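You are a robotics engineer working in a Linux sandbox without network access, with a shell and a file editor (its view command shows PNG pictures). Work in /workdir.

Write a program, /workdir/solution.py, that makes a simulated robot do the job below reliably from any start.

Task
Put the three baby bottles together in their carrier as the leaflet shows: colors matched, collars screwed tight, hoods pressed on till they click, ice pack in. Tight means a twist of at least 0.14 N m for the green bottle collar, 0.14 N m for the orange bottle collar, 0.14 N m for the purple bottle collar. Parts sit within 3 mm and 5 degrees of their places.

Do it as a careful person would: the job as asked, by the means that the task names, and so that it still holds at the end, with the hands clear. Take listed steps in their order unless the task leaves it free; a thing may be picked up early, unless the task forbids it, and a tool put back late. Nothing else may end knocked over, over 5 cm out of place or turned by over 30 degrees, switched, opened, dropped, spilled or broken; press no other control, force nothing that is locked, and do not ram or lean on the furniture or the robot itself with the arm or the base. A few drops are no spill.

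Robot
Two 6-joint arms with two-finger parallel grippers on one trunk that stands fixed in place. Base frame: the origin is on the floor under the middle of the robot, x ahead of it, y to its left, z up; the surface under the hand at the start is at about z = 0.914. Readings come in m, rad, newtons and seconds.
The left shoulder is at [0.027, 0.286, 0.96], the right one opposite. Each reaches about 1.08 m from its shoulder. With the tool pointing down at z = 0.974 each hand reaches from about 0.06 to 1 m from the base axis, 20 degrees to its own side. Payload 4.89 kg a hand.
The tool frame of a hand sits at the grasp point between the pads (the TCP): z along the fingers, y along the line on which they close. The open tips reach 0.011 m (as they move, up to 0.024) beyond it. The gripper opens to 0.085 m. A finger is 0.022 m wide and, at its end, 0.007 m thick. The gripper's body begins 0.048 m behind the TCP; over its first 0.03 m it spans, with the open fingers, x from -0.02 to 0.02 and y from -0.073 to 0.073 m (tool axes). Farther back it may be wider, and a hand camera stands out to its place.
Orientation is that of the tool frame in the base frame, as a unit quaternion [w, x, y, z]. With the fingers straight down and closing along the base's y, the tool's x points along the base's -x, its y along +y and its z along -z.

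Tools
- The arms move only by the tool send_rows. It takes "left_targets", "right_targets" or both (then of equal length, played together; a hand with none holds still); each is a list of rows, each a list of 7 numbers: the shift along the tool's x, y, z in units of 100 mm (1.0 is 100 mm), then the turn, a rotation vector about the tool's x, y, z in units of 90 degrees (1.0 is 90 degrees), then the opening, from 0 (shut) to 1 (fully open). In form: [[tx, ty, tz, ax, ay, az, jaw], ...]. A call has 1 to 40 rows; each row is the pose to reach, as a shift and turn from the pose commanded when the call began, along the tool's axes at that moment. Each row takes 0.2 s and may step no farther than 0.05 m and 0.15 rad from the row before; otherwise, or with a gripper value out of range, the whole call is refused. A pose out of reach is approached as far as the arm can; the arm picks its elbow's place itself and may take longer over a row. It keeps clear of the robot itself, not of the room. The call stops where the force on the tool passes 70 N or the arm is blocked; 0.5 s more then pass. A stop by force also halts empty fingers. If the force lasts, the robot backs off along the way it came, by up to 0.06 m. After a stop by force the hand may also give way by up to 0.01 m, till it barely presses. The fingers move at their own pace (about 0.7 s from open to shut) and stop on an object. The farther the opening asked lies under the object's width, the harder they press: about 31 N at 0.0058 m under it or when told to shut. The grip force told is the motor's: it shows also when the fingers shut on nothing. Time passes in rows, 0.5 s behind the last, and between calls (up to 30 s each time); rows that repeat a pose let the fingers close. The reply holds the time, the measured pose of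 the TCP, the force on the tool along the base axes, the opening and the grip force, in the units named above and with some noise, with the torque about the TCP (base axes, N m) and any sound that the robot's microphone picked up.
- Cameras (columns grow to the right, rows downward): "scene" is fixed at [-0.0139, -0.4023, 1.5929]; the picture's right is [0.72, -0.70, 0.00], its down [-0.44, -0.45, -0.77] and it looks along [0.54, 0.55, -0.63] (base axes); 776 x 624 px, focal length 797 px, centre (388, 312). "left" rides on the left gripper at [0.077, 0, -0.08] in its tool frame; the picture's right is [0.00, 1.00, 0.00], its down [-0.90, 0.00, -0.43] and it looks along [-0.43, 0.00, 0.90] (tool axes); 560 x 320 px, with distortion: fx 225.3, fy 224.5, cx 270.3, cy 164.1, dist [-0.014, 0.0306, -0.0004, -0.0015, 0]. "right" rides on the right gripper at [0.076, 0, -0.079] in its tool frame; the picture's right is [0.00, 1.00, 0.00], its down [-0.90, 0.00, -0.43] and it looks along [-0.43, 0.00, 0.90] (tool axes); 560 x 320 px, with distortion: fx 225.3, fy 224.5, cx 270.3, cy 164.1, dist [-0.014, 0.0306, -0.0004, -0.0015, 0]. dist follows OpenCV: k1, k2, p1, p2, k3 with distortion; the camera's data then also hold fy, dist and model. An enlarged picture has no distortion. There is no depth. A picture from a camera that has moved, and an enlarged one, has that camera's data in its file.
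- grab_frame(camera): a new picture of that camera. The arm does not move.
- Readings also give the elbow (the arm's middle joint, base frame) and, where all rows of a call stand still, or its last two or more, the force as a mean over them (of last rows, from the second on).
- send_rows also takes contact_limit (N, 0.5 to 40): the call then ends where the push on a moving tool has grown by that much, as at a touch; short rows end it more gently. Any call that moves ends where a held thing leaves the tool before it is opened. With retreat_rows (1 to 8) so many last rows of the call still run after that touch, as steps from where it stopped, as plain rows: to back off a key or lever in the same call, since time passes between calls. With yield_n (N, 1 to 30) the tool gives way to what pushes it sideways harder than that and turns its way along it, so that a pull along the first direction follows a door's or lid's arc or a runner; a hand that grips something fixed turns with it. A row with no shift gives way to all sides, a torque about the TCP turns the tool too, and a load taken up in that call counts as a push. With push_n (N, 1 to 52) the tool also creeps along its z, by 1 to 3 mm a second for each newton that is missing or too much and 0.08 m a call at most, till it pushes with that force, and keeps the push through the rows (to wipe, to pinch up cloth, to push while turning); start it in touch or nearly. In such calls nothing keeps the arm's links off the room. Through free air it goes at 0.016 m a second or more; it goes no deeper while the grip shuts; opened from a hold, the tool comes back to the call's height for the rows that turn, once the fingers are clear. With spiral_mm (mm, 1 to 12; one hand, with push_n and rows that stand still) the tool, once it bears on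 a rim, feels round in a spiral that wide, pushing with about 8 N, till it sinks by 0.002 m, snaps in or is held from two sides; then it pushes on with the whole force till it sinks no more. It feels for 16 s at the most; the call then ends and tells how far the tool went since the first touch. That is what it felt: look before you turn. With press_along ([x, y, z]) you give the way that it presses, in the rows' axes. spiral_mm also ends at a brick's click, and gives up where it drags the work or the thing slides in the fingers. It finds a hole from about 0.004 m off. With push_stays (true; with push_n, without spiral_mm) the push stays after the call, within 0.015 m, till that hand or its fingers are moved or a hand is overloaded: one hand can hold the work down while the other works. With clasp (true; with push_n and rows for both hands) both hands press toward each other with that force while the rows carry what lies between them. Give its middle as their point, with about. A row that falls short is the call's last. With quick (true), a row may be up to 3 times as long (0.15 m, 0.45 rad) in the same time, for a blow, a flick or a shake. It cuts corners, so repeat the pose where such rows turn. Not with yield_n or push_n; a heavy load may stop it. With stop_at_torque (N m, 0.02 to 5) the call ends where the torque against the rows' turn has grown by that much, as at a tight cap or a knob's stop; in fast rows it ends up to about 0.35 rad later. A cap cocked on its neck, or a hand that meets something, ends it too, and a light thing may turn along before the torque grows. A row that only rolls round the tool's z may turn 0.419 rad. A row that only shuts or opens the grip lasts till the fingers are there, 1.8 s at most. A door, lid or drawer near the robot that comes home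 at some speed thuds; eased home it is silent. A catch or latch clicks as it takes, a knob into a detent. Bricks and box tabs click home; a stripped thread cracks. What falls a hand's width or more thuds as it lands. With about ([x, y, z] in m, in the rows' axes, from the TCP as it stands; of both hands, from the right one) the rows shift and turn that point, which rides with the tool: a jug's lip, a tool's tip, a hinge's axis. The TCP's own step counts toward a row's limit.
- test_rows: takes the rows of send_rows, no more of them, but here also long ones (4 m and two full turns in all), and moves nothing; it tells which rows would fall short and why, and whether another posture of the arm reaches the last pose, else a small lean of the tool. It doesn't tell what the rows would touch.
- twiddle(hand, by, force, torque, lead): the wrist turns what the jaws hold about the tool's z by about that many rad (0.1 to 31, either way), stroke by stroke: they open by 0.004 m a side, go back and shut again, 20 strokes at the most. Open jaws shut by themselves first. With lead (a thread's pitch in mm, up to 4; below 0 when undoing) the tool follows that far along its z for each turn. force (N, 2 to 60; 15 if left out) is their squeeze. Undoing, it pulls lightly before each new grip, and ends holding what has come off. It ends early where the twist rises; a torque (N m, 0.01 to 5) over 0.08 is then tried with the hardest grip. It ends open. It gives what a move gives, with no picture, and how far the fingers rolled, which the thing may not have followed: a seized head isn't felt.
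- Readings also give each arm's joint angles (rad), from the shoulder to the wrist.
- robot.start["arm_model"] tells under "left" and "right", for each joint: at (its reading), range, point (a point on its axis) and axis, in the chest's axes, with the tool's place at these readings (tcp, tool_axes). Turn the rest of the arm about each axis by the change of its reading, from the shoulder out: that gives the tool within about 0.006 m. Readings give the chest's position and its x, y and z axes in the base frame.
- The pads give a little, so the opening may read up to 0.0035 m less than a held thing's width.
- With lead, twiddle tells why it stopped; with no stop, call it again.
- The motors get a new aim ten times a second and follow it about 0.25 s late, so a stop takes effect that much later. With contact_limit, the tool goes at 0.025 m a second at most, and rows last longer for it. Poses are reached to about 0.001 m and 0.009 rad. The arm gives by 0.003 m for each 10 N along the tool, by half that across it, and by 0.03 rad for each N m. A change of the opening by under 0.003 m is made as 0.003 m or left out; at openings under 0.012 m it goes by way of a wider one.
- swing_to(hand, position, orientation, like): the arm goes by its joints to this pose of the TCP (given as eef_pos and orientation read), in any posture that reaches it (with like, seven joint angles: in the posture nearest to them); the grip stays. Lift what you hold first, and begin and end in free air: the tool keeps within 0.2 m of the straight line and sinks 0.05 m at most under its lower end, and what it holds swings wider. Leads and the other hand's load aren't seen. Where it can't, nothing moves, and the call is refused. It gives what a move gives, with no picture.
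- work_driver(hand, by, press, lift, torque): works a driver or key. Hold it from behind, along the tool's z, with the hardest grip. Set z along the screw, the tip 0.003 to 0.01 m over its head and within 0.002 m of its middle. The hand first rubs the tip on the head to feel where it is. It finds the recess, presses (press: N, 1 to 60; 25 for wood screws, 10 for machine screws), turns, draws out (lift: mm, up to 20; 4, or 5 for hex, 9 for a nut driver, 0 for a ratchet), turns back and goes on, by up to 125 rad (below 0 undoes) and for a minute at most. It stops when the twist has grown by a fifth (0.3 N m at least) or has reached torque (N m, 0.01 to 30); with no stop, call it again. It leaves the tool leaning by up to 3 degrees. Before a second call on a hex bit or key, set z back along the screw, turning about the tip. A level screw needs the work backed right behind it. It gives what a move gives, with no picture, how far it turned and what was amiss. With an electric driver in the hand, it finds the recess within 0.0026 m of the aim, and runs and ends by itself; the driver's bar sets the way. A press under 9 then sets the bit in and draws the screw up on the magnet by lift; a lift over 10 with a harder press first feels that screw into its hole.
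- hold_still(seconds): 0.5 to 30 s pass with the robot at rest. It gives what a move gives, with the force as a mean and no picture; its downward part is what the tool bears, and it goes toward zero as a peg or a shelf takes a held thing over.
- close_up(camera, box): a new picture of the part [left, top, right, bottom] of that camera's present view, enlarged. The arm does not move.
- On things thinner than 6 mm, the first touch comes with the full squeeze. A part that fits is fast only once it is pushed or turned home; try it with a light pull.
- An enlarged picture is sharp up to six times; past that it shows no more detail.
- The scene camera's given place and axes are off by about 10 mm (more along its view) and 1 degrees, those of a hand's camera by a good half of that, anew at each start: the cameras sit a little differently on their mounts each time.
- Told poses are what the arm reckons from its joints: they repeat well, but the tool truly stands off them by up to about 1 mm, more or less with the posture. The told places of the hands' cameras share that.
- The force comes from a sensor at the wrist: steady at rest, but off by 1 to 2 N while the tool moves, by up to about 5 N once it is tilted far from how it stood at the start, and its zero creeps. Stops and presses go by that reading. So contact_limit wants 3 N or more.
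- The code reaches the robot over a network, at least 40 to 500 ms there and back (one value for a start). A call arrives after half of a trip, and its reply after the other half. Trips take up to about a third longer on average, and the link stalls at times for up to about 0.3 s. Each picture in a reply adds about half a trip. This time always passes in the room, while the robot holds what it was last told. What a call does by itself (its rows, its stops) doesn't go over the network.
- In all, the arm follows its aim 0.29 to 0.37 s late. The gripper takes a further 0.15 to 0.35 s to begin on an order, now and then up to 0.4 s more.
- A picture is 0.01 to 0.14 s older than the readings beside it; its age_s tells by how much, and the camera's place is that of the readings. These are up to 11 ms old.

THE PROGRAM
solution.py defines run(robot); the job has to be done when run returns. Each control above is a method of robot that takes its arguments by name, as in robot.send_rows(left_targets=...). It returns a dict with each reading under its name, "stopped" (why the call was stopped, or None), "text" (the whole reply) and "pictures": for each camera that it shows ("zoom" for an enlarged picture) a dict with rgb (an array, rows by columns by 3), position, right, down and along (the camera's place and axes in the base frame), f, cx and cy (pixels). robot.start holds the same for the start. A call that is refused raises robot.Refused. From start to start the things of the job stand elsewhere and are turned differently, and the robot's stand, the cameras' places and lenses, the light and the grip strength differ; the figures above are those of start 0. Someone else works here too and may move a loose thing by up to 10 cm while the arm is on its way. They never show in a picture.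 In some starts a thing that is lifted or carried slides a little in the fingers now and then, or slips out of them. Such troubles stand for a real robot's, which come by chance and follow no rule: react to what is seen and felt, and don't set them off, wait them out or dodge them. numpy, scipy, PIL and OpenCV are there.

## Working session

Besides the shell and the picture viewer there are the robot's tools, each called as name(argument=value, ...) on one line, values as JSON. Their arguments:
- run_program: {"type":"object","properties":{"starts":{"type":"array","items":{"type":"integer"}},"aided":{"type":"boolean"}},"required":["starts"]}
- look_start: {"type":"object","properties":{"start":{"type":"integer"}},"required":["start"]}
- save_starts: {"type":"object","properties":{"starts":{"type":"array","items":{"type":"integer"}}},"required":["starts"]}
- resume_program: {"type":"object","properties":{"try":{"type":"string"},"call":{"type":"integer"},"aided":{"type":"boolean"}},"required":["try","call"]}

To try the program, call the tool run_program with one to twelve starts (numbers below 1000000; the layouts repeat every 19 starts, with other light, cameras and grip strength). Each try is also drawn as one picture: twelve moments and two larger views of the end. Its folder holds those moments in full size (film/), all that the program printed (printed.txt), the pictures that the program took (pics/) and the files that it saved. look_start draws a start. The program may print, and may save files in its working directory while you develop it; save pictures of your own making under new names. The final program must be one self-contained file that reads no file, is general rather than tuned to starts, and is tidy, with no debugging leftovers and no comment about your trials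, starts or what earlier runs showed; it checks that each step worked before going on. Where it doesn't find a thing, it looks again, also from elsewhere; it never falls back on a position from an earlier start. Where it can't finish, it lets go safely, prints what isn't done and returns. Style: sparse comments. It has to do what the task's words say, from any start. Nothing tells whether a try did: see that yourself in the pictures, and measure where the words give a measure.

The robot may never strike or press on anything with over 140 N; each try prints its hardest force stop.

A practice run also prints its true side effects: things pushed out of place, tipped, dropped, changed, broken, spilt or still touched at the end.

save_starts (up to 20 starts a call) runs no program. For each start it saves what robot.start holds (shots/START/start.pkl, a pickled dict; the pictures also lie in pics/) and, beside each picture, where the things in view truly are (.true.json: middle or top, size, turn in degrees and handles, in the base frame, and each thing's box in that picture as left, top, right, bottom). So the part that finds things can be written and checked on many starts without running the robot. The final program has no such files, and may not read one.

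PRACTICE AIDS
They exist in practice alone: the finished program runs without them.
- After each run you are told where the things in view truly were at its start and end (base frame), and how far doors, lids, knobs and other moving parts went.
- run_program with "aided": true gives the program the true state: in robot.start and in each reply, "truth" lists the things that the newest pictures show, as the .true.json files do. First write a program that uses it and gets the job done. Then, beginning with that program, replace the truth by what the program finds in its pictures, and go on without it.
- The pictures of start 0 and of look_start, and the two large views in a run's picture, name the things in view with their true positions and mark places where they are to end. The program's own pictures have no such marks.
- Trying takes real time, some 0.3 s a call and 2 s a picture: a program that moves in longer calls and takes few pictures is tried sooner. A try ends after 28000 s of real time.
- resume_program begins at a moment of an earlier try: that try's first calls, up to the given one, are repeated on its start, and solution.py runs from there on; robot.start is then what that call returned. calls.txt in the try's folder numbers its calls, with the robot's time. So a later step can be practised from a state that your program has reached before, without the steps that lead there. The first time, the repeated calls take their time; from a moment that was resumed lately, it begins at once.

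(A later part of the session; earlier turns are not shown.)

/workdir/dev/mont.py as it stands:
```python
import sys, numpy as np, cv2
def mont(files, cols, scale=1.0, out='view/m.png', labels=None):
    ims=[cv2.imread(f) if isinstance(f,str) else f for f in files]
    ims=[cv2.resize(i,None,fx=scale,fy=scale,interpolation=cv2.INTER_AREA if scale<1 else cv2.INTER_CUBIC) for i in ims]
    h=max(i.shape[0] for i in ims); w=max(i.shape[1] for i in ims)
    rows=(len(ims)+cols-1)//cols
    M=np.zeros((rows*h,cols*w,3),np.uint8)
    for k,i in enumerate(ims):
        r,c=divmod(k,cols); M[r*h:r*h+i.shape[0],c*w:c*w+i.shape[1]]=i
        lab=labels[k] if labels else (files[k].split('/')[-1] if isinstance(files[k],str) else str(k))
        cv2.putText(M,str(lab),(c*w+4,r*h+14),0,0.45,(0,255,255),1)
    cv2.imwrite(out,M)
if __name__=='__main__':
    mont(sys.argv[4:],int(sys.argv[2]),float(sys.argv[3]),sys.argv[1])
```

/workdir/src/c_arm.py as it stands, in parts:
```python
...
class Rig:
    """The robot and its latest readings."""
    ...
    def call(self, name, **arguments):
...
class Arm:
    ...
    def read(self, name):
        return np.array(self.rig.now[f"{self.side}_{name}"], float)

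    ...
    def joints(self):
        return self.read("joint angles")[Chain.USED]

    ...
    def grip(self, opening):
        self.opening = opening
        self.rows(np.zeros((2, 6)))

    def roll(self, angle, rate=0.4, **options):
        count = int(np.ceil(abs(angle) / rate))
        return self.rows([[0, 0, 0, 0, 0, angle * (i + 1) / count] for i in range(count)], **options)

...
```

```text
truly, at the start (base frame, m): bottle carrier middle [0.536, 0.18, 0.932], turned -111.0 degrees; green travel bottle middle [0.516, 0.411, 0.969], turned -89.0 degrees; vent tube middle [0.623, 0.545, 0.977], turned -121.0 degrees; bottle nipple middle [0.342, 0.101, 0.934], turned -105.0 degrees; orange travel bottle middle [0.586, 0.378, 0.969], turned -95.0 degrees; vent tube middle [0.67, 0.517, 0.977], turned -121.0 degrees; bottle nipple middle [0.448, -0.043, 0.934], turned -102.0 degrees; purple travel bottle middle [0.372, 0.252, 0.969], turned -54.0 degrees; vent tube middle [0.718, 0.488, 0.977], turned -121.0 degrees; bottle nipple middle [0.578, -0.013, 0.934], turned -75.0 degrees; ice pack middle [0.517, 0.531, 0.951], turned -89.0 degrees; green bottle collar middle [0.629, -0.084, 0.924], turned -102.0 degrees; green bottle hood middle [0.528, -0.161, 0.937], turned -91.0 degrees; orange bottle collar middle [0.377, -0.018, 0.924], turned -107.0 degrees; orange bottle hood middle [0.638, -0.2, 0.937], turned -96.0 degrees; purple bottle collar middle [0.511, -0.09, 0.924], turned -75.0 degrees
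truly, at the end (base frame, m): bottle carrier middle [0.536, 0.18, 0.932], turned -111.0 degrees; green travel bottle middle [0.549, 0.258, 0.975], turned -142.0 degrees; vent tube middle [0.549, 0.258, 0.994], turned 172.0 degrees; orange travel bottle middle [0.521, 0.186, 0.975], turned -139.0 degrees; vent tube middle [0.522, 0.187, 0.995], turned -172.0 degrees; bottle nipple middle [0.494, 0.113, 1.052], turned -162.0 degrees; purple travel bottle middle [0.495, 0.113, 0.975], turned -70.0 degrees; vent tube middle [0.494, 0.112, 0.994], turned -172.0 degrees; bottle nipple middle [0.522, 0.187, 1.053], turned -148.0 degrees; ice pack middle [0.517, 0.531, 0.951], turned -89.0 degrees; green bottle collar middle [0.549, 0.258, 1.03], turned -174.0 degrees; green bottle hood middle [0.549, 0.258, 1.058], turned -129.0 degrees; orange bottle collar middle [0.521, 0.186, 1.03], turned -172.0 degrees; orange bottle hood middle [0.521, 0.186, 1.058], turned -135.0 degrees; purple bottle collar middle [0.495, 0.113, 1.03], turned -147.0 degrees; purple bottle hood middle [0.351, -0.133, 0.937], turned -66.0 degrees
389] gap 0.042 19.6 F [0.3 0.3 0.5]
     in hand [0.5, 0.1, 27.0] gap 0.042 tilt 6 lean 6 well moved [0. 0. 0.]
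     contact dz -2.4
      [('green bottle hood', [0.548, 0.258, 1.059], 0)]
     ! 751.6 send_rows None ['heard: snap']
     pressed 35 1.106 1.1035
 766.6 grip hood orange hood right [ 0.6379 -0.1997  0.9392] gap 0.0424 19.6 F [0.1 0.6 0.8]
     in hand [0.4, -0.3, 25.2] gap 0.0424 tilt 0 lean 0 well moved [0. 0. 0.]
     contact dz -0.3
      [('orange bottle hood', [0.521, 0.186, 1.059], 0)]
     ! 794.3 send_rows None ['heard: snap']
     pressed 35 1.1058 1.1034
Traceback (most recent call last):
  File "solution.py", line 392, in run
    try: j.all()
         ~~~~~^^
  File "solution.py", line 388, in all
    s.ok=[c for c in s.ok if s.bring(s.use(s.R),'hood',c+' hood',c,s.get(c+' hood')[0])]
                                                                   ~~~~~~~~~~~~~~~~^^^
IndexError: list index out of range






























































































































































































































































































































































































































































































































































































































































































































































































































































































































































































































































































































































































































































































































































































































































































































































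real 1531.3703966140747 ['green', 'orange', 'purple']

start 12: the program ran to its end; ended at 756 s after 452 calls; force stops 0; side effects: none; picture: runs/014_start12/film.png
truly, at the start (base frame, m): bottle carrier middle [0.567, 0.202, 0.932], turned -80.0 degrees; green travel bottle middle [0.537, 0.398, 0.969], turned -90.0 degrees; vent tube middle [0.509, 0.486, 0.977], turned -92.0 degrees; bottle nipple middle [0.406, -0.005, 0.934], turned -54.0 degrees; orange travel bottle middle [0.698, 0.385, 0.969], turned -102.0 degrees; vent tube middle [0.564, 0.484, 0.977], turned -92.0 degrees; bottle nipple middle [0.542, -0.001, 0.934], turned -88.0 degrees; purple travel bottle middle [0.43, 0.313, 0.969], turned -105.0 degrees; vent tube middle [0.619, 0.482, 0.977], turned -92.0 degrees; bottle nipple middle [0.597, 0.008, 0.934], turned -85.0 degrees; ice pack middle [0.405, 0.544, 0.951], turned -78.0 degrees; green bottle collar middle [0.627, -0.118, 0.924], turned -102.0 degrees; green bottle hood middle [0.538, -0.179, 0.937], turned -113.0 degrees; orange bottle collar middle [0.34, -0.054, 0.924], turned -100.0 degrees; orange bottle hood middle [0.65, -0.206, 0.937], turned -83.0 degrees; purple bottle collar middle [0.556, -0.081, 0.924], turned -87.0 degrees
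truly, at the end (base frame, m): bottle carrier middle [0.568, 0.202, 0.932], turned -80.0 degrees; green travel bottle middle [0.538, 0.276, 0.975], turned -140.0 degrees; vent tube middle [0.538, 0.277, 0.994], turned -150.0 degrees; bottle nipple middle [0.566, 0.122, 1.052], turned -124.0 degrees; orange travel bottle middle [0.551, 0.2, 0.975], turned -161.0 degrees; vent tube middle [0.551, 0.2, 0.994], turned -151.0 degrees; bottle nipple middle [0.552, 0.2, 1.052], turned -163.0 degrees; purple travel bottle middle [0.566, 0.122, 0.975], turned -139.0 degrees; vent tube middle [0.566, 0.122, 0.994], turned -151.0 degrees; ice pack middle [0.405, 0.544, 0.951], turned -78.0 degrees; green bottle collar middle [0.538, 0.276, 1.03], turned -171.0 degrees; green bottle hood middle [0.538, 0.276, 1.058], turned -121.0 degrees; orange bottle collar middle [0.551, 0.2, 1.03], turned -175.0 degrees; orange bottle hood middle [0.551, 0.2, 1.058], turned -91.0 degrees; purple bottle collar middle [0.566, 0.122, 1.03], turned -158.0 degrees; purple bottle hood middle [0.444, -0.178, 0.937], turned -112.0 degrees
0.0416 18.7 F [-0.4  0.8  0.6]
     in hand [0.3, -0.2, 27.9] gap 0.0416 tilt 6 lean 6 well moved [0. 0. 0.]
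     contact dz -3.3
      [('green bottle hood', [0.538, 0.276, 1.059], 0)]
     ! 716.5 send_rows None ['heard: snap']
     pressed 35 1.1065 1.1044
 731.4 grip hood orange hood right [ 0.6503 -0.2061  0.9392] gap 0.0416 19.3 F [-0.4 -0.2  3.1]
     in hand [1.1, -0.4, 25.4] gap 0.0416 tilt 0 lean 0 well moved [0. 0. 0.]
     contact dz -0.6
      [('orange bottle hood', [0.551, 0.199, 1.059], 0)]
     ! 755.2 send_rows None ['heard: snap']
     pressed 20 1.1059 1.104
Traceback (most recent call last):
  File "solution.py", line 392, in run
    try: j.all()
         ~~~~~^^
  File "solution.py", line 388, in all
    s.ok=[c for c in s.ok if s.bring(s.use(s.R),'hood',c+' hood',c,s.get(c+' hood')[0])]
                                                                   ~~~~~~~~~~~~~~~~^^^
IndexError: list index out of range






























































































































































































































































































































































































































































































































































































































































































































































































































































































































































































































































































































































































































































































































































































































































































































































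real 1484.8454089164734 ['green', 'orange', 'purple']

start 14: the program ran to its end; ended at 751 s after 445 calls; force stops 0; side effects: none; picture: runs/014_start14/film.png
truly, at the start (base frame, m): bottle carrier middle [0.537, 0.2, 0.932], turned -74.0 degrees; green travel bottle middle [0.535, 0.398, 0.969], turned -76.0 degrees; vent tube middle [0.594, 0.512, 0.977], turned -75.0 degrees; bottle nipple middle [0.342, 0.076, 0.934], turned -117.0 degrees; orange travel bottle middle [0.678, 0.393, 0.969], turned -65.0 degrees; vent tube middle [0.647, 0.526, 0.977], turned -75.0 degrees; bottle nipple middle [0.419, 0.008, 0.934], turned -84.0 degrees; purple travel bottle middle [0.447, 0.407, 0.969], turned -118.0 degrees; vent tube middle [0.7, 0.54, 0.977], turned -75.0 degrees; bottle nipple middle [0.619, -0.027, 0.934], turned -96.0 degrees; ice pack middle [0.377, 0.401, 0.951], turned -88.0 degrees; green bottle collar middle [0.644, -0.101, 0.924], turned -68.0 degrees; green bottle hood middle [0.511, -0.161, 0.937], turned -86.0 degrees; orange bottle collar middle [0.354, -0.006, 0.924], turned -113.0 degrees; orange bottle hood middle [0.668, -0.187, 0.937], turned -114.0 degrees; purple bottle collar middle [0.486, -0.078, 0.924], turned -81.0 degrees
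truly, at the end (base frame, m): bottle carrier middle [0.537, 0.2, 0.932], turned -74.0 degrees; green travel bottle middle [0.5, 0.27, 0.975], turned -126.0 degrees; vent tube middle [0.5, 0.271, 0.994], turned -136.0 degrees; orange travel bottle middle [0.522, 0.196, 0.975], turned -110.0 degrees; vent tube middle [0.523, 0.196, 0.994], turned -131.0 degrees; bottle nipple middle [0.522, 0.196, 1.052], turned -146.0 degrees; purple travel bottle middle [0.542, 0.122, 0.975], turned -167.0 degrees; vent tube middle [0.542, 0.121, 0.994], turned -136.0 degrees; bottle nipple middle [0.543, 0.121, 1.052], turned -164.0 degrees; ice pack middle [0.377, 0.401, 0.951], turned -88.0 degrees; green bottle collar middle [0.5, 0.27, 1.03], turned -135.0 degrees; green bottle hood middle [0.5, 0.27, 1.058], turned -88.0 degrees; orange bottle collar middle [0.522, 0.196, 1.03], turned -177.0 degrees; orange bottle hood middle [0.522, 0.196, 1.058], turned -115.0 degrees; purple bottle collar middle [0.542, 0.122, 1.03], turned -148.0 degrees; leaflet middle [0.811, 0.092, 1.047], turned -95.0 degrees
ap 0.0419 11.3 F [-0.1  0.4  0. ]
     in hand [-0.2, -0.4, 25.4] gap 0.0419 tilt 1 lean 0 well moved [0. 0. 0.]
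     contact dz -0.4
      [('green bottle hood', [0.5, 0.27, 1.059], 0)]
     ! 709.6 send_rows None ['heard: snap']
     pressed 20 1.107 1.1048
 724.7 grip hood orange hood right [ 0.6673 -0.187   0.9395] gap 0.0424 12.1 F [-0.4  0.6  0.3]
     in hand [-0.7, -0.7, 26.2] gap 0.0424 tilt 0 lean 0 well moved [0. 0. 0.]
     contact dz -0.9
      [('orange bottle hood', [0.522, 0.196, 1.059], 0)]
     ! 749.4 send_rows None ['heard: snap']
     pressed 20 1.1066 1.1046
Traceback (most recent call last):
  File "solution.py", line 392, in run
    try: j.all()
         ~~~~~^^
  File "solution.py", line 388, in all
    s.ok=[c for c in s.ok if s.bring(s.use(s.R),'hood',c+' hood',c,s.get(c+' hood')[0])]
                                                                   ~~~~~~~~~~~~~~~~^^^
IndexError: list index out of range






























































































































































































































































































































































































































































































































































































































































































































































































































































































































































































































































































































































































































































































































































































































































































































































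real 1411.36310172081 ['green', 'orange', 'purple']

start 15: the program ran to its end; ended at 866 s after 450 calls; force stops 0; side effects: none; picture: runs/014_start15/film.png
truly, at the start (base frame, m): bottle carrier middle [0.493, 0.161, 0.932], turned -113.0 degrees; green travel bottle middle [0.507, 0.403, 0.969], turned -73.0 degrees; vent tube middle [0.618, 0.52, 0.977], turned -110.0 degrees; bottle nipple middle [0.427, -0.025, 0.934], turned -106.0 degrees; orange travel bottle middle [0.711, 0.325, 0.969], turned -68.0 degrees; vent tube middle [0.67, 0.501, 0.977], turned -110.0 degrees; bottle nipple middle [0.493, -0.011, 0.934], turned -82.0 degrees; purple travel bottle middle [0.376, 0.405, 0.969], turned -129.0 degrees; vent tube middle [0.722, 0.482, 0.977], turned -110.0 degrees; bottle nipple middle [0.623, -0.01, 0.934], turned -85.0 degrees; ice pack middle [0.46, 0.535, 0.951], turned -87.0 degrees; green bottle collar middle [0.631, -0.076, 0.924], turned -90.0 degrees; green bottle hood middle [0.545, -0.164, 0.937], turned -91.0 degrees; orange bottle collar middle [0.451, -0.102, 0.924], turned -60.0 degrees; orange bottle hood middle [0.607, -0.221, 0.937], turned -95.0 degrees; purple bottle collar middle [0.535, -0.089, 0.924], turned -102.0 degrees
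truly, at the end (base frame, m): bottle carrier middle [0.493, 0.161, 0.932], turned -113.0 degrees; green travel bottle middle [0.508, 0.239, 0.975], turned -128.0 degrees; vent tube middle [0.508, 0.239, 0.994], turned -175.0 degrees; bottle nipple middle [0.449, 0.096, 1.052], turned -176.0 degrees; orange travel bottle middle [0.478, 0.167, 0.975], turned -107.0 degrees; vent tube middle [0.478, 0.168, 0.994], turned -170.0 degrees; bottle nipple middle [0.477, 0.168, 1.052], turned -147.0 degrees; purple travel bottle middle [0.449, 0.096, 0.975], turned 177.0 degrees; vent tube middle [0.449, 0.096, 0.994], turned -168.0 degrees; ice pack middle [0.46, 0.535, 0.951], turned -87.0 degrees; green bottle collar middle [0.508, 0.239, 1.03], turned -168.0 degrees; green bottle hood middle [0.508, 0.239, 1.058], turned -132.0 degrees; orange bottle collar middle [0.478, 0.167, 1.03], turned -125.0 degrees; orange bottle hood middle [0.478, 0.167, 1.058], turned -134.0 degrees; purple bottle collar middle [0.449, 0.096, 1.03], turned -173.0 degrees; purple bottle hood middle [0.354, -0.176, 0.937], turned -74.0 degrees
 0.0416 18.0 F [-0.3  0.6  0.9]
     in hand [-1.1, -0.1, 25.2] gap 0.0416 tilt 0 lean 0 well moved [0. 0. 0.]
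     contact dz 2.2
      [('green bottle hood', [0.508, 0.239, 1.059], 0)]
     ! 820.0 send_rows None ['heard: snap']
     pressed 35 1.1069 1.1047
 836.5 grip hood orange hood right [ 0.607  -0.2213  0.9394] gap 0.042 17.9 F [-0.1  1.   0.9]
     in hand [-0.2, 0.1, 25.5] gap 0.042 tilt 0 lean 0 well moved [0. 0. 0.]
     contact dz -0.4
      [('orange bottle hood', [0.478, 0.167, 1.059], 0)]
     ! 864.8 send_rows None ['heard: snap']
     pressed 20 1.1069 1.1048
Traceback (most recent call last):
  File "solution.py", line 392, in run
    try: j.all()
         ~~~~~^^
  File "solution.py", line 388, in all
    s.ok=[c for c in s.ok if s.bring(s.use(s.R),'hood',c+' hood',c,s.get(c+' hood')[0])]
                                                                   ~~~~~~~~~~~~~~~~^^^
IndexError: list index out of range






























































































































































































































































































































































































































































































































































































































































































































































































































































































































































































































































































































































































































































































































































































































































































































































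real 1570.8439722061157 ['green', 'orange', 'purple']

start 18: the program ran to its end; ended at 687 s after 451 calls; force stops 0; side effects: none; picture: runs/014_start18/film.png
truly, at the start (base frame, m): bottle carrier middle [0.488, 0.193, 0.932], turned -80.0 degrees; green travel bottle middle [0.53, 0.383, 0.969], turned -79.0 degrees; vent tube middle [0.614, 0.538, 0.977], turned -117.0 degrees; bottle nipple middle [0.325, 0.082, 0.934], turned -96.0 degrees; orange travel bottle middle [0.613, 0.378, 0.969], turned -64.0 degrees; vent tube middle [0.663, 0.513, 0.977], turned -117.0 degrees; bottle nipple middle [0.54, -0.026, 0.934], turned -84.0 degrees; purple travel bottle middle [0.389, 0.414, 0.969], turned -61.0 degrees; vent tube middle [0.711, 0.488, 0.977], turned -117.0 degrees; bottle nipple middle [0.596, 0.0, 0.934], turned -86.0 degrees; ice pack middle [0.391, 0.525, 0.951], turned -75.0 degrees; green bottle collar middle [0.613, -0.09, 0.924], turned -99.0 degrees; green bottle hood middle [0.534, -0.201, 0.937], turned -116.0 degrees; orange bottle collar middle [0.379, -0.029, 0.924], turned -82.0 degrees; orange bottle hood middle [0.696, -0.134, 0.937], turned -79.0 degrees; purple bottle collar middle [0.536, -0.096, 0.924], turned -80.0 degrees
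truly, at the end (base frame, m): bottle carrier middle [0.488, 0.193, 0.932], turned -80.0 degrees; green travel bottle middle [0.46, 0.267, 0.975], turned -124.0 degrees; vent tube middle [0.46, 0.267, 0.994], turned -174.0 degrees; orange travel bottle middle [0.473, 0.189, 0.975], turned -113.0 degrees; vent tube middle [0.473, 0.19, 0.994], turned -178.0 degrees; bottle nipple middle [0.473, 0.189, 1.052], turned -152.0 degrees; purple travel bottle middle [0.485, 0.113, 0.975], turned -112.0 degrees; vent tube middle [0.486, 0.112, 0.994], turned -172.0 degrees; bottle nipple middle [0.485, 0.113, 1.052], turned -158.0 degrees; ice pack middle [0.391, 0.525, 0.951], turned -75.0 degrees; green bottle collar middle [0.46, 0.267, 1.03], turned -166.0 degrees; green bottle hood middle [0.46, 0.267, 1.058], turned -123.0 degrees; orange bottle collar middle [0.473, 0.189, 1.03], turned -158.0 degrees; orange bottle hood middle [0.473, 0.189, 1.058], turned -87.0 degrees; purple bottle collar middle [0.485, 0.113, 1.03], turned -147.0 degrees; purple bottle hood middle [0.35, -0.157, 0.937], turned -89.0 degrees
 gap 0.0421 14.7 F [-0.3  0.4  1.9]
     in hand [-0.8, 0.1, 25.1] gap 0.0421 tilt 0 lean 0 well moved [0. 0. 0.]
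     contact dz 0.0
      [('green bottle hood', [0.46, 0.267, 1.059], 0)]
     ! 651.1 send_rows None ['heard: snap']
     pressed 20 1.1061 1.1042
 664.3 grip hood orange hood right [ 0.6963 -0.1342  0.9385] gap 0.0428 14.8 F [0.2 0.1 1.3]
     in hand [-1.2, -0.3, 24.3] gap 0.0428 tilt 0 lean 0 well moved [0. 0. 0.]
     contact dz -0.2
      [('orange bottle hood', [0.473, 0.19, 1.059], 0)]
     ! 686.0 send_rows None ['heard: snap']
     pressed 20 1.106 1.1041
Traceback (most recent call last):
  File "solution.py", line 392, in run
    try: j.all()
         ~~~~~^^
  File "solution.py", line 388, in all
    s.ok=[c for c in s.ok if s.bring(s.use(s.R),'hood',c+' hood',c,s.get(c+' hood')[0])]
                                                                   ~~~~~~~~~~~~~~~~^^^
IndexError: list index out of range






























































































































































































































































































































































































































































































































































































































































































































































































































































































































































































































































































































































































































































































































































































































































































































































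real 1331.3854494094849 ['green', 'orange', 'purple']
```

```bash
cd /workdir; for d in runs/014_*; do echo == $d; grep -E "LOST|moved |now |rests|touched|spiral|thud|reach,|leant|blocked|heard: [^s]" $d/printed.txt | grep -v "well moved" | grep -v "every row" | cut -c1-200; grep "in hand" $d/printed.txt | python -c "
import sys,re
exp=[81]*3+[112.5]*3+[28]*3+[23]*3+[25]*3
for l in sys.stdin:
    m=re.search(r'\[(.*?)\] gap (\S+) tilt (\S+) lean (\S+) well moved \[(.*)\]',l)
    if not m: continue
    o=eval(m[1]); t=float(m[3])-float(m[4]); w=[float(x) for x in m[5].split()]
    if abs(t)>1.5 or min(abs(o[2]-e) for e in exp)>2.5 or max(abs(o[0]),abs(o[1]))>1.8 or max(map(abs,w))>1: print(l.rstrip())
"; grep -o "rolled: [0-9.]*\|torques \[.*\] \[" $d/printed.txt | tr '\n' ' '; echo; done
```

```text
== runs/014_start0
rolled: 0.017 torques [0.0, 0.18, 0.24, 0.02, 0.02, 0.01, 0.03, 0.03, 0.01, 0.03, 0.03] [ rolled: 0.017 torques [0.02, 0.19, 0.28, 0.72] [ rolled: 0.017 torques [-0.01, 0.13, 0.25, 0.34] [ 
== runs/014_start1
     spiral dz -1.3
     spiral dz -0.3
rolled: 0.017 torques [0.0, 0.05, 0.03, 0.02, 0.03, 0.04, 0.04, 0.04, 0.03, 0.03, 0.02] [ rolled: 0.017 torques [0.0, 0.22, 0.26] [ rolled: 0.017 torques [0.0, 0.12, 0.24, 0.24] [ 
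== runs/014_start12
     spiral dz 0.4
     in hand [-1.0, 0.1, 100.1] gap 0.0508 tilt 1 lean 0 well moved [0. 0. 0.]
rolled: 0.14 torques [0.02, 0.15, 0.26, 0.28] [ rolled: 0.122 torques [0.02, 0.14, 0.27, 0.27] [ rolled: 0.0 torques [0.01, 0.14, 0.27, 0.26] [ 
== runs/014_start14
rolled: 0.017 torques [-0.01, 0.19, 0.23, 0.24] [ rolled: 0.017 torques [0.0, 0.1, 0.25, 0.24] [ rolled: 0.017 torques [0.0, 0.09, 0.25, 0.23] [ 
== runs/014_start15
     ! 114.5 send_rows stopped in row 3 (left hand): it sank and bears again, or is held from two sides; the commanded pose is now the measured one ['the left tool went since the first touch: [-0.003,
     spiral dz -0.7
     ! 161.2 send_rows stopped in row 3 (left hand): it sank and bears again, or is held from two sides; the commanded pose is now the measured one ['the left tool went since the first touch: [-0.0021
     spiral dz -0.4
rolled: 0.332 torques [0.02, 0.27, 0.29] [ rolled: 0.017 torques [0.01, 0.14, 0.27, 0.26] [ rolled: 0.017 torques [0.01, 0.16, 0.26, 0.27] [ 
== runs/014_start18
     was moved late nipple [0.596 0.    0.942] {'name': 'bottle nipple', 'centre': [0.54, -0.026, 0.934], 'size': [0.035, 0.033, 0.041], 'yaw': -84.0, 'tilt': 0, 'foot_top_z': [0.914, 0.955]}
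     was moved nipple [ 0.54  -0.026  0.942] [0.676, -0.044, 0.934]
rolled: 0.157 torques [-0.01, 0.12, 0.24, 0.24] [ rolled: 0.157 torques [-0.01, 0.19, 0.36] [ rolled: 0.017 torques [0.0, 0.12, 0.25, 0.26] [ 
== runs/014_start2
     spiral dz -2.9
     spiral dz 3.4

== runs/014_start4
     ! 115.4 send_rows stopped in row 3 (left hand): it sank and bears again, or is held from two sides; the commanded pose is now the measured one ['the left tool went since the first touch: [-0.0003
     spiral dz 0.2
rolled: 0.017 torques [0.02, 0.18, 0.26, 0.26] [ rolled: 0.017 torques [0.01, 0.13, 0.26, 0.26] [ rolled: 0.017 torques [0.01, 0.22, 0.25] [ 
== runs/014_start5
     ! 43.3 send_rows stopped in row 6 (left hand): the held thing left the tool; the commanded pose is now the measured one ['heard: thud']
  43.3 LOST bottle green travel green left [0.5119 0.3739 1.1312] gap 0.0436 0.1 F [ 0.5  0.9 -0.3]
     moved lost bottle green travel green green travel bottle [0.513, 0.374, 0.969] -> [0.611, 0.414, 0.948] -58.0 92
     moved lost bottle green travel green green travel bottle [0.611, 0.414, 0.948] -> [0.642, 0.364, 0.94] 127.0 90
   now {'name': 'green travel bottle', 'centre': [0.642, 0.364, 0.94], 'size': [0.052, 0.052, 0.11], 'yaw': 127.0, 'tilt': 90, 'foot_top_z': [0.912, 0.968]}
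   rests {'name': 'green travel bottle', 'centre': [0.642, 0.364, 0.94], 'size': [0.052, 0.052, 0.11], 'yaw': 127.0, 'tilt': 90, 'foot_top_z': [0.912, 0.968]}
     moved look hood orange hood orange bottle hood [0.662, -0.189, 0.937] -> [0.66, -0.241, 0.937] -94.0 0
     was moved orange hood [ 0.662 -0.189  0.939] [0.66, -0.241, 0.937]
     ! 467.3 send_rows stopped in row 4 (right hand): the held thing left the tool; the commanded pose is now the measured one ['heard: thud']
 467.3 LOST hood orange hood orange right [ 0.6172 -0.1176  1.1194] gap 0.0356 0.0 F [-0.5 -0.2 -0.2]
     moved lost hood orange hood orange orange bottle hood [0.66, -0.24, 0.937] -> [0.66, -0.248, 0.94] 114.0 127
     moved lost hood orange hood orange orange bottle hood [0.66, -0.248, 0.94] -> [0.66, -0.242, 0.935] 129.0 112
   now {'name': 'orange bottle hood', 'centre': [0.66, -0.242, 0.935], 'size': [0.045, 0.045, 0.046], 'yaw': 129.0, 'tilt': 112, 'foot_top_z': [0.901, 0.969]}
   rests {'name': 'orange bottle hood', 'centre': [0.66, -0.242, 0.935], 'size': [0.045, 0.045, 0.046], 'yaw': 129.0, 'tilt': 112, 'foot_top_z': [0.901, 0.969]}
rolled: 0.0 torques [0.0, 0.17, 0.25, 0.25] [ rolled: 0.0 torques [-0.02, 0.11, 0.23, 0.23] [ 
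== runs/014_start6
rolled: 0.14 torques [0.03, 0.15, 0.06, 0.03, 0.03, 0.03, 0.06, 0.06, 0.13, 0.39] [ rolled: 0.017 torques [0.03, 0.17, 0.26, 0.28] [ rolled: 0.0 torques [0.02, 0.19, 0.28, 0.27] [ 
== runs/014_start7
     spiral dz -1.1
     ! 127.6 send_rows stopped in row 3 (left hand): it sank and bears again, or is held from two sides; the commanded pose is now the measured one ['the left tool went since the first touch: [-0.0002
     spiral dz -0.1
rolled: 0.0 torques [0.0, 0.12, 0.25, 0.25] [ rolled: 0.017 torques [0.02, 0.12, 0.27, 0.27] [ rolled: 0.017 torques [0.04, 0.21, 0.28] [ 
== runs/014_start9
     spiral dz 3.7
rolled: 0.244 torques [0.02, 0.04, 0.03, 0.03, 0.05, 0.05, 0.23, 0.36] [ rolled: 0.017 torques [-0.03, 0.02, 0.02, 0.04, 0.14, 0.26, 0.17, 0.57] [ rolled: 0.017 torques [-0.01, 0.33] [ 
```

```bash
cd /workdir; cut -c1-150 runs/012_start8/printed.txt | sed 's/turn //; s/{} //' | head -56; grep -E "run down|twiddle|torques|hold left" runs/014_start0/printed.txt runs/014_start1/printed.txt | sed 's/np.float64//g' | cut -c17-170
```

```text
tw t 350.8 q6 -1.377 TR -0.02 TL -0.3 0.0655 the twist at the wrist rose to the torque asked for ['fingers rolled: 3.421', 'strokes: 5', 'stopped: the
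['stopped', 'text', 't', 'left_eef_pos', 'left_orientation', 'left_ft_force', 'left_mean force', 'left_wrist_torque', 'left_finger_gap', 'left_grasp_f
    [('purple ttle', 0.975, -63.0, 0), ('purple blar', 1.03, -71.0, 0)]
shut t 353.6 q6 -1.379 TR -0.01 TL -0.3 0.0447  []
    [('purple ttle', 0.975, -63.0, 0), ('purple blar', 1.03, -71.0, 0)]
-0.012 t 354.9 q6 -1.393 TR -0.05 TL -0.25 0.0447  []
-0.012 t 355.9 q6 -1.4 TR -0.05 TL -0.31 0.0447  []
-0.012 t 357.0 q6 -1.417 TR -0.04 TL -0.26 0.0447  []
-0.012 t 358.1 q6 -1.424 TR -0.05 TL -0.24 0.0447  []
-0.012 t 359.1 q6 -1.435 TR -0.25 TL -0.04 0.0447  []
-0.012 t 360.2 q6 -1.452 TR -0.02 TL -0.29 0.0447  []
-0.012 t 361.2 q6 -1.459 TR -0.02 TL -0.25 0.0447  []
    [('purple ttle', 0.975, -63.0, 0), ('purple blar', 1.03, -66.0, 0)]
shut t 365.7 q6 -1.468 TR -0.01 TL -0.34 0.0447  []
0.012 t 366.7 q6 -1.452 TR 0.04 TL -0.36 0.0447  []
0.012 t 367.8 q6 -1.443 TR 0.03 TL -0.34 0.0447  []
0.012 t 368.8 q6 -1.431 TR 0.03 TL -0.37 0.0447  []
0.012 t 369.9 q6 -1.421 TR 0.17 TL -0.51 0.0447  []
0.012 t 370.9 q6 -1.403 TR 0.03 TL -0.39 0.0447  []
    [('purple ttle', 0.975, -63.0, 0), ('purple blar', 1.03, -69.0, 0)]
0.012 t 372.3 q6 -1.396 TR 0.03 TL -0.38 0.0447  []
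0.012 t 373.3 q6 -1.382 TR 0.04 TL -0.45 0.0447  []
0.012 t 374.4 q6 -1.368 TR 0.04 TL -0.45 0.0447  []
0.012 t 375.4 q6 -1.36 TR 0.04 TL -0.43 0.0447  []
0.012 t 376.5 q6 -1.349 TR 0.12 TL -0.5 0.0447  []
    [('purple ttle', 0.975, -63.0, 0), ('purple blar', 1.03, -72.0, 0)]
0.012 t 377.9 q6 -1.342 TR 0.43 TL -0.72 0.0447  []
0.012 t 378.9 q6 -1.339 TR 0.36 TL -0.75 0.0447  []
0.012 t 379.9 q6 -1.326 TR 0.56 TL -0.92 0.0447  []
0.012 t 381.0 q6 -1.318 TR 0.56 TL -0.86 0.0447  []
0.012 t 382.1 q6 -1.3 TR 0.56 TL -0.92 0.0447  []
    [('purple ttle', 0.975, -64.0, 0), ('purple blar', 1.03, -73.0, 0)]
0.012 t 383.4 q6 -1.29 TR 0.54 TL -0.85 0.0447  []
0.012 t 384.5 q6 -1.279 TR 0.49 TL -0.81 0.0447  []
0.012 t 385.7 q6 -1.269 TR 0.51 TL -0.84 0.0447  []
0.012 t 386.7 q6 -1.257 TR 0.49 TL -0.81 0.0447  []
0.012 t 387.8 q6 -1.237 TR 0.46 TL -0.84 0.0447  []
    [('purple ttle', 0.975, -63.0, 0), ('purple blar', 1.03, -73.0, 0)]
0.012 t 389.1 q6 -1.223 TR 0.46 TL -0.78 0.0447  []
0.012 t 390.1 q6 -1.211 TR 0.42 TL -0.8 0.0447  []
0.1 t 391.4 q6 -1.108 TR 0.33 TL -0.67 0.0445  []
    [('purple ttle', 0.975, -63.0, 0), ('purple blar', 1.03, -73.0, 0)]
0.1 t 393.0 q6 -1.011 TR 0.22 TL -0.55 0.0435  []
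    [('purple ttle', 0.975, -63.0, 0), ('purple blar', 1.03, -73.0, 0)]
0.1 t 394.6 q6 -0.925 TR 0.72 TL -0.9 0.0435  []
    [('purple ttle', 0.975, -64.0, 0), ('purple blar', 1.03, -74.0, 0)]
0.1 t 396.1 q6 -0.82 TR 0.58 TL -0.81 0.0447  []
    [('purple ttle', 0.975, -64.0, 0), ('purple blar', 1.03, -73.0, 0)]
    [('purple ttle', 0.975, -63.0, 0), ('purple blar', 1.03, -72.0, 0)]
carrier t 413.5 right [0.5108, 0.0674, 0.9572] [-0.001, -0.113, 0.994, 0.006] F [0.7, -5.2, 5.2] T [0.44, 0.12, 0.01] gap 0.0 18.7 None []
[{'name': 'bottle carrier', 'centre': [0.496, 0.212, 0.932], 'size': [0.244, 0.122, 0.036], 'yaw': -75.0, 'tilt': 0, 'foot_top_z': [0.914, 0.95]}]
printed.txt:     run down [(1.0482), (1.0468, 0.04), (1.0391, 0.02), (1.0394, 0.09)]
printed.txt:     run down [(1.048), (1.0471, 0.03), (1.0389, 0.01), (1.0392, 0.14)]
printed.txt:     run down [(1.0483), (1.0466, 0.01), (1.0388, 0.01), (1.0395, 0.12)]
printed.txt: 523.5 hold left [0.4694 0.2504 0.9809] gap 0.0516 30.4 F [ 1.3 -2.7 -0.4]
printed.txt:     ! 547.0 twiddle the twist at the wrist rose to the torque asked for ['fingers rolled: 0.017', 'strokes: 2']
printed.txt:     torques [0.0, 0.18, 0.24, 0.02, 0.02, 0.01, 0.03, 0.03, 0.01, 0.03, 0.03] [0.4771 0.2527 1.0439]
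printed.txt: 582.8 hold left [0.5039 0.1798 0.9809] gap 0.0508 31.2 F [ 0.5 -2.7  0.1]
printed.txt:     ! 605.3 twiddle the twist at the wrist rose to the torque asked for ['fingers rolled: 0.017', 'strokes: 2']
printed.txt:     torques [0.02, 0.19, 0.28, 0.72] [0.5115 0.1823 1.0439]
printed.txt: 633.3 hold left [0.5374 0.1095 0.981 ] gap 0.0516 30.3 F [ 1.  -2.9 -0.2]
printed.txt:     ! 655.1 twiddle the twist at the wrist rose to the torque asked for ['fingers rolled: 0.017', 'strokes: 2']
printed.txt:     torques [-0.01, 0.13, 0.25, 0.34] [0.5458 0.1127 1.0438]
printed.txt:     run down [(1.0489), (1.0479, 0.02), (1.0393, 0.02), (1.0391, 0.12)]
printed.txt:     run down [(1.0478), (1.0468, 0.04), (1.0395, 0.04), (1.0392, 0.07)]
printed.txt:     run down [(1.0474), (1.046, 0.03), (1.0388, 0.05), (1.0397, 0.14)]
printed.txt: 496.7 hold left [0.4787 0.2685 0.9813] gap 0.0516 28.6 F [-1.5  4.2 -0.1]
printed.txt:     ! 518.4 twiddle the twist at the wrist rose to the torque asked for ['fingers rolled: 0.017', 'strokes: 2']
printed.txt:     torques [0.0, 0.05, 0.03, 0.02, 0.03, 0.04, 0.04, 0.04, 0.03, 0.03, 0.02] [0.4875 0.2699 1.043 ]
printed.txt: 549.7 hold left [0.4872 0.1921 0.9808] gap 0.0516 28.2 F [-1.7  4.4 -0.2]
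printed.txt:     ! 570.2 twiddle the twist at the wrist rose to the torque asked for ['fingers rolled: 0.017', 'strokes: 2']
printed.txt:     torques [0.0, 0.22, 0.26] [0.495  0.1923 1.0434]
printed.txt: 594.2 hold left [0.4951 0.114  0.9814] gap 0.0508 28.2 F [-1.9  4.  -0.3]
printed.txt:     ! 616.3 twiddle the twist at the wrist rose to the torque asked for ['fingers rolled: 0.017', 'strokes: 2']
printed.txt:     torques [0.0, 0.12, 0.24, 0.24] [0.5027 0.1146 1.0437]
```

```bash
cd /workdir; cat > dev/t_yaw.py <<'E'
import pickle,sys,re
for d in sys.argv[1:]:
    L=pickle.load(open(d+'/log.pkl','rb')); P=open(d+'/printed.txt').read()
    tq=re.findall(r'torques (\[.*?\])',P); ro=re.findall(r'rolled: ([0-9.]*)',P)
    for k,c in enumerate(('green','orange','purple')):
        out=[]
        for l in L:
            t=l['tag']
            if c in t and (t.split()[0] in('hover','after') and 'collar' in t or t.split()[0] in('turnlook','tight') or t.startswith('after hood')):
                b=[x for x in l['truth'] if x['name']==c+' travel bottle']; r=[x for x in l['truth'] if x['name']==c+' bottle collar']
                if b and r: out.append(f"{t[:4]} b{b[0]['yaw']:.0f} d{(r[0]['yaw']-b[0]['yaw']+180)%360-180:.0f}")
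        print(d[-2:],c[0],' '.join(out),ro[k] if k<len(ro) else '',tq[k].replace(' ','').replace('0.','.') if k<len(tq) else '')
E
python dev/t_yaw.py runs/014_start{0,1,6,9,12,15}
```

```text
t0 g hove b-84 d1 afte b-160 d17 turn b-160 d17 tigh b-160 d-3 afte b-160 d-3 0.017 [.0,.18,.24,.02,.02,.01,.03,.03,.01,.03,.03]
t0 o hove b-69 d-16 afte b-149 d-2 turn b-149 d-2 tigh b-149 d-20 afte b-149 d-20 0.017 [.02,.19,.28,.72]
t0 p hove b-49 d-65 afte b-127 d-60 turn b-128 d-59 tigh b-128 d-65 0.017 [-.01,.13,.25,.34]
t1 g hove b-96 d25 afte b-150 d40 turn b-150 d40 tigh b-151 d21 afte b-151 d21 0.017 [.0,.05,.03,.02,.03,.04,.04,.04,.03,.03,.02]
t1 o hove b-90 d19 afte b-150 d35 turn b-150 d35 tigh b-150 d21 afte b-150 d20 0.017 [.0,.22,.26]
t1 p hove b-66 d-46 afte b-125 d-33 turn b-125 d-33 tigh b-125 d-44 0.017 [.0,.12,.24,.24]
t6 g hove b-62 d-9 afte b-131 d8 turn b-130 d7 tigh b-130 d-12 afte b-130 d-12 0.14 [.03,.15,.06,.03,.03,.03,.06,.06,.13,.39]
t6 o hove b-90 d6 afte b-161 d23 turn b-161 d23 tigh b-161 d9 afte b-160 d9 0.017 [.03,.17,.26,.28]
t6 p hove b-91 d1 afte b-159 d6 turn b-159 d6 tigh b-159 d2 0.0 [.02,.19,.28,.27]
t9 g hove b-108 d-32 afte b-141 d-14 turn b-142 d-13 tigh b-142 d-33 afte b-142 d-32 0.244 [.02,.04,.03,.03,.05,.05,.23,.36]
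t9 o hove b-112 d-33 afte b-139 d-25 turn b-139 d-25 tigh b-139 d-33 afte b-139 d-33 0.017 [-.03,.02,.02,.04,.14,.26,.17,.57]
t9 p hove b-57 d-56 afte b-70 d-65 turn b-70 d-65 tigh b-70 d-77 0.017 [-.01,.33]
12 g hove b-77 d-32 afte b-140 d-14 turn b-139 d-15 tigh b-139 d-31 afte b-140 d-30 0.14 [.02,.15,.26,.28]
12 o hove b-91 d-16 afte b-161 d4 turn b-161 d4 tigh b-161 d-14 afte b-161 d-14 0.122 [.02,.14,.27,.27]
12 p hove b-73 d-21 afte b-139 d-10 turn b-139 d-10 tigh b-139 d-19 0.0 [.01,.14,.27,.26]
15 g hove b-94 d-36 afte b-125 d-18 turn b-125 d-18 tigh b-129 d-39 afte b-128 d-40 0.332 [.02,.27,.29]
15 o hove b-82 d-17 afte b-107 d-8 turn b-107 d-8 tigh b-107 d-18 afte b-107 d-17 0.017 [.01,.14,.27,.26]
15 p hove b-151 d9 afte b178 d23 turn b178 d23 tigh b177 d10 0.017 [.01,.16,.26,.27]
```

```bash
cd /workdir; grep -n "twiddle" runs/014_start0/calls.txt | cut -c1-200; grep -B3 "twiddle" runs/014_start0/calls.txt | head -4 | cut -c1-200
cat > dev/x2.py <<'E'
def run(robot):
    import pickle
    rig=Rig(robot); rig.call('hold_still',seconds=.5)
    if 'arm_model' not in robot.start: robot.start.update({k:v for k,v in pickle.load(open('/workdir/shots/0/start.pkl','rb')).items() if k=='arm_model'})
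    a=Arm(rig,'right'); h=Arm(rig,'left')
    def d():
        T=rig.call('grab_frame',camera='left')['truth']; b=[x for x in T if x['name']=='green travel bottle'][0]; r=[x for x in T if x['name']=='green bottle collar'][0]
        return f"[b{b['yaw']:.0f} d{(r['yaw']-b['yaw']+180)%360-180:.0f} z{r['centre'][2]}]"
    a.grip(0); q0=a.joints[5]; print(d())
    def sweep(st,n):
        out=[]
        for i in range(n):
            r=a.roll(st); out.append(f"{np.degrees(a.joints[5]-q0):.1f}:{a.read('wrist_torque')[2]:.2f}"+('!'+r['text'].split('heard')[1][:10] if 'heard' in r['text'] else ''))
            if abs(a.read('wrist_torque')[2])>.5: break
        print(' '.join(out).replace('0.','.'),d())
    sweep(-.03,8); sweep(.02,36); sweep(-.02,30); sweep(.02,36); a.grip(.056); print(d()); a.grip(0); sweep(-.012,6); sweep(.012,12)
E
cat src/a_head.py src/c_arm.py dev/x2.py > solution.py
```

```text
325:325 547.0 s twiddle
357:357 605.3 s twiddle
382:382 655.1 s twiddle
322 532.9 s send_rows
323 533.2 s test_rows
324 533.4 s test_rows
325 547.0 s twiddle
```

resume_program(try="014_start0", call=324, aided=true)

```text
start 0: the program ran to its end; ended at 677 s after 137 calls; force stops 0; side effects: tb bottle green is still touched; tb collar green is still touched; picture: runs/015_start0/film.png
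truly, at the start (base frame, m): bottle carrier middle [0.525, 0.189, 0.932], turned -64.0 degrees; green travel bottle middle [0.539, 0.429, 0.969], turned -109.0 degrees; vent tube middle [0.47, 0.545, 0.977], turned -92.0 degrees; bottle nipple middle [0.431, -0.004, 0.934], turned -91.0 degrees; orange travel bottle middle [0.624, 0.418, 0.969], turned -95.0 degrees; vent tube middle [0.525, 0.543, 0.977], turned -92.0 degrees; bottle nipple middle [0.523, -0.008, 0.934], turned -101.0 degrees; purple travel bottle middle [0.361, 0.392, 0.969], turned -80.0 degrees; vent tube middle [0.58, 0.541, 0.977], turned -92.0 degrees; bottle nipple middle [0.612, 0.008, 0.934], turned -77.0 degrees; ice pack middle [0.398, 0.537, 0.951], turned -93.0 degrees; green bottle collar middle [0.597, -0.069, 0.924], turned -92.0 degrees; green bottle hood middle [0.515, -0.175, 0.937], turned -84.0 degrees; orange bottle collar middle [0.349, -0.026, 0.924], turned -94.0 degrees; orange bottle hood middle [0.67, -0.16, 0.937], turned -113.0 degrees; purple bottle collar middle [0.42, -0.09, 0.924], turned -123.0 degrees
truly, at the end (base frame, m): bottle carrier middle [0.525, 0.189, 0.932], turned -64.0 degrees; green travel bottle middle [0.477, 0.252, 0.975], turned -160.0 degrees; vent tube middle [0.477, 0.252, 0.995], turned -160.0 degrees; bottle nipple middle [0.511, 0.184, 1.052], turned 169.0 degrees; orange travel bottle middle [0.511, 0.183, 0.975], turned -149.0 degrees; vent tube middle [0.511, 0.184, 0.994], turned -163.0 degrees; bottle nipple middle [0.546, 0.113, 1.052], turned -170.0 degrees; purple travel bottle middle [0.545, 0.113, 0.975], turned -127.0 degrees; vent tube middle [0.546, 0.113, 0.994], turned -158.0 degrees; bottle nipple middle [0.477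, 0.253, 1.053], turned 137.0 degrees; green bottle collar middle [0.477, 0.252, 1.03], turned -165.0 degrees; green bottle hood middle [0.515, -0.175, 0.937], turned -84.0 degrees; orange bottle collar middle [0.511, 0.183, 1.03], turned -151.0 degrees; orange bottle hood middle [0.67, -0.16, 0.937], turned -113.0 degrees; purple bottle collar middle [0.545, 0.113, 1.03], turned 173.0 degrees; purple bottle hood middle [0.426, -0.193, 0.937], turned -58.0 degrees
[b-160 d17 z1.03]
-1.5:-.13 -3.5:-.12 -5.0:-.11 -7.0:-.04 -8.6:-.03 -1.3:-.03 -12.1:-.04 -13.9:-.03 [b-160 d31 z1.03]
-12.9:.03 -11.7:.00 -1.7:.03 -9.2:.01 -8.3:.02 -6.9:.01 -6.0:-.01 -4.8:.08 -3.6:.10 -2.8:.11 -1.4:.13 -.3:.15 .8:.16 1.7:.17 3.0:.14 4.2:.18 5.4:.18 6.3:.19 7.5:.21 8.7:.22 9.8:.23 1.9:.23 11.9:.25 13.0:.24 14.9:.02 15.9:.02 16.9:.02 18.4:-.01 19.4:.02 2.4:.04 21.8:.02 22.4:.33 23.0:.52 [b-161 d-4 z1.03]
22.6:.27 21.9:-.05 2.6:-.04 19.7:-.03 18.2:-.03 17.2:-.05 16.3:-.03 14.8:-.05 13.8:.01 13.1:-.22 12.0:-.22 1.7:-.26 9.6:-.25 8.4:-.22 7.3:-.22 6.1:-.20 4.9:-.21 3.7:-.19 2.5:-.17 1.3:-.13 .2:-.14 -1.0:-.13 -2.2:-.14 -3.2:-.11 -4.6:-.13 -5.6:-.10 -7.0:-.05 -8.0:-.03 -9.2:-.02 -1.3:-.06 [b-160 d28 z1.03]
-9.3:.03 -8.4:.02 -6.9:.03 -5.9:.00 -5.1:.08 -3.8:.09 -2.6:.10 -1.4:.11 -.4:.12 .8:.15 1.9:.16 3.2:.16 4.2:.17 5.4:.19 6.3:.19 7.5:.21 8.7:.21 9.8:.21 1.9:.23 11.9:.23 13.0:.23 14.8:.01 16.0:.02 16.9:.04 18.4:.03 19.4:.02 2.3:.01 21.8:.03 22.4:.27 23.1:.50 24.2:.49 25.5:.46 26.8:.43 27.9:.39 29.3:.34 3.3:.33 [b-161 d-4 z1.03]
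[b-160 d-4 z1.03]
3.4:-.11 29.5:-.03 29.0:-.04 28.1:-.05 27.7:-.01 26.9:-.02 [b-160 d-1 z1.03]
27.3:.03 28.1:.03 28.6:.00 29.6:.03 3.1:.04 3.6:.01 31.3:.21 31.8:.27 32.3:.26 33.3:.25 33.9:.24 34.6:.21 [b-160 d-5 z1.03]
```

```bash
cd /workdir; cat > dev/data.py <<'E'
import pickle,glob,numpy as np,sys,re
sys.path.insert(0,'/workdir/dev'); sys.path.insert(0,'/workdir')
from mont import mont
np.set_printoptions(precision=2,suppress=True,linewidth=200)
RUNS=['013_start3']+[f'014_start{s}' for s in (0,1,2,4,5,6,7,9,12,14,15,18)]
def load(r): return pickle.load(open(f'/workdir/runs/{r}/log.pkl','rb'))
def bgr(l): return l['pic']['rgb'][...,::-1].copy()
E
python -c "
from dev.data import *
im=[];lab=[]
for r in RUNS:
    L=load(r); S=[l for l in L if l['tag']=='survey']; im+=[bgr(S[0]),bgr(S[5])]; lab+=[r,'']
mont(im[:24],4,0.8,'view/m.png',lab)
L=load(RUNS[1]); print([(i,l['tag']) for i,l in enumerate(L)][10:22])
S=[l for k in ('bottle green','vent','nipple','collar orange','hood orange') for t in ('look','held','hover','after') for l in [[x for x in L if x['tag'].startswith(t+' '+k)][0]]]
mont([bgr(l) for l in S],4,0.8,'view/m2.png',[l['tag'] for l in S])
"
```

```text
[(10, 'survey'), (11, 'survey'), (12, 'survey'), (13, 'look bottle green travel'), (14, 'pre bottle green travel'), (15, 'held bottle green travel'), (16, 'hover bottle green travel green'), (17, 'down bottle green travel green'), (18, 'after bottle green travel green'), (19, 'look bottle orange travel'), (20, 'pre bottle orange travel'), (21, 'held bottle orange travel')]
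```

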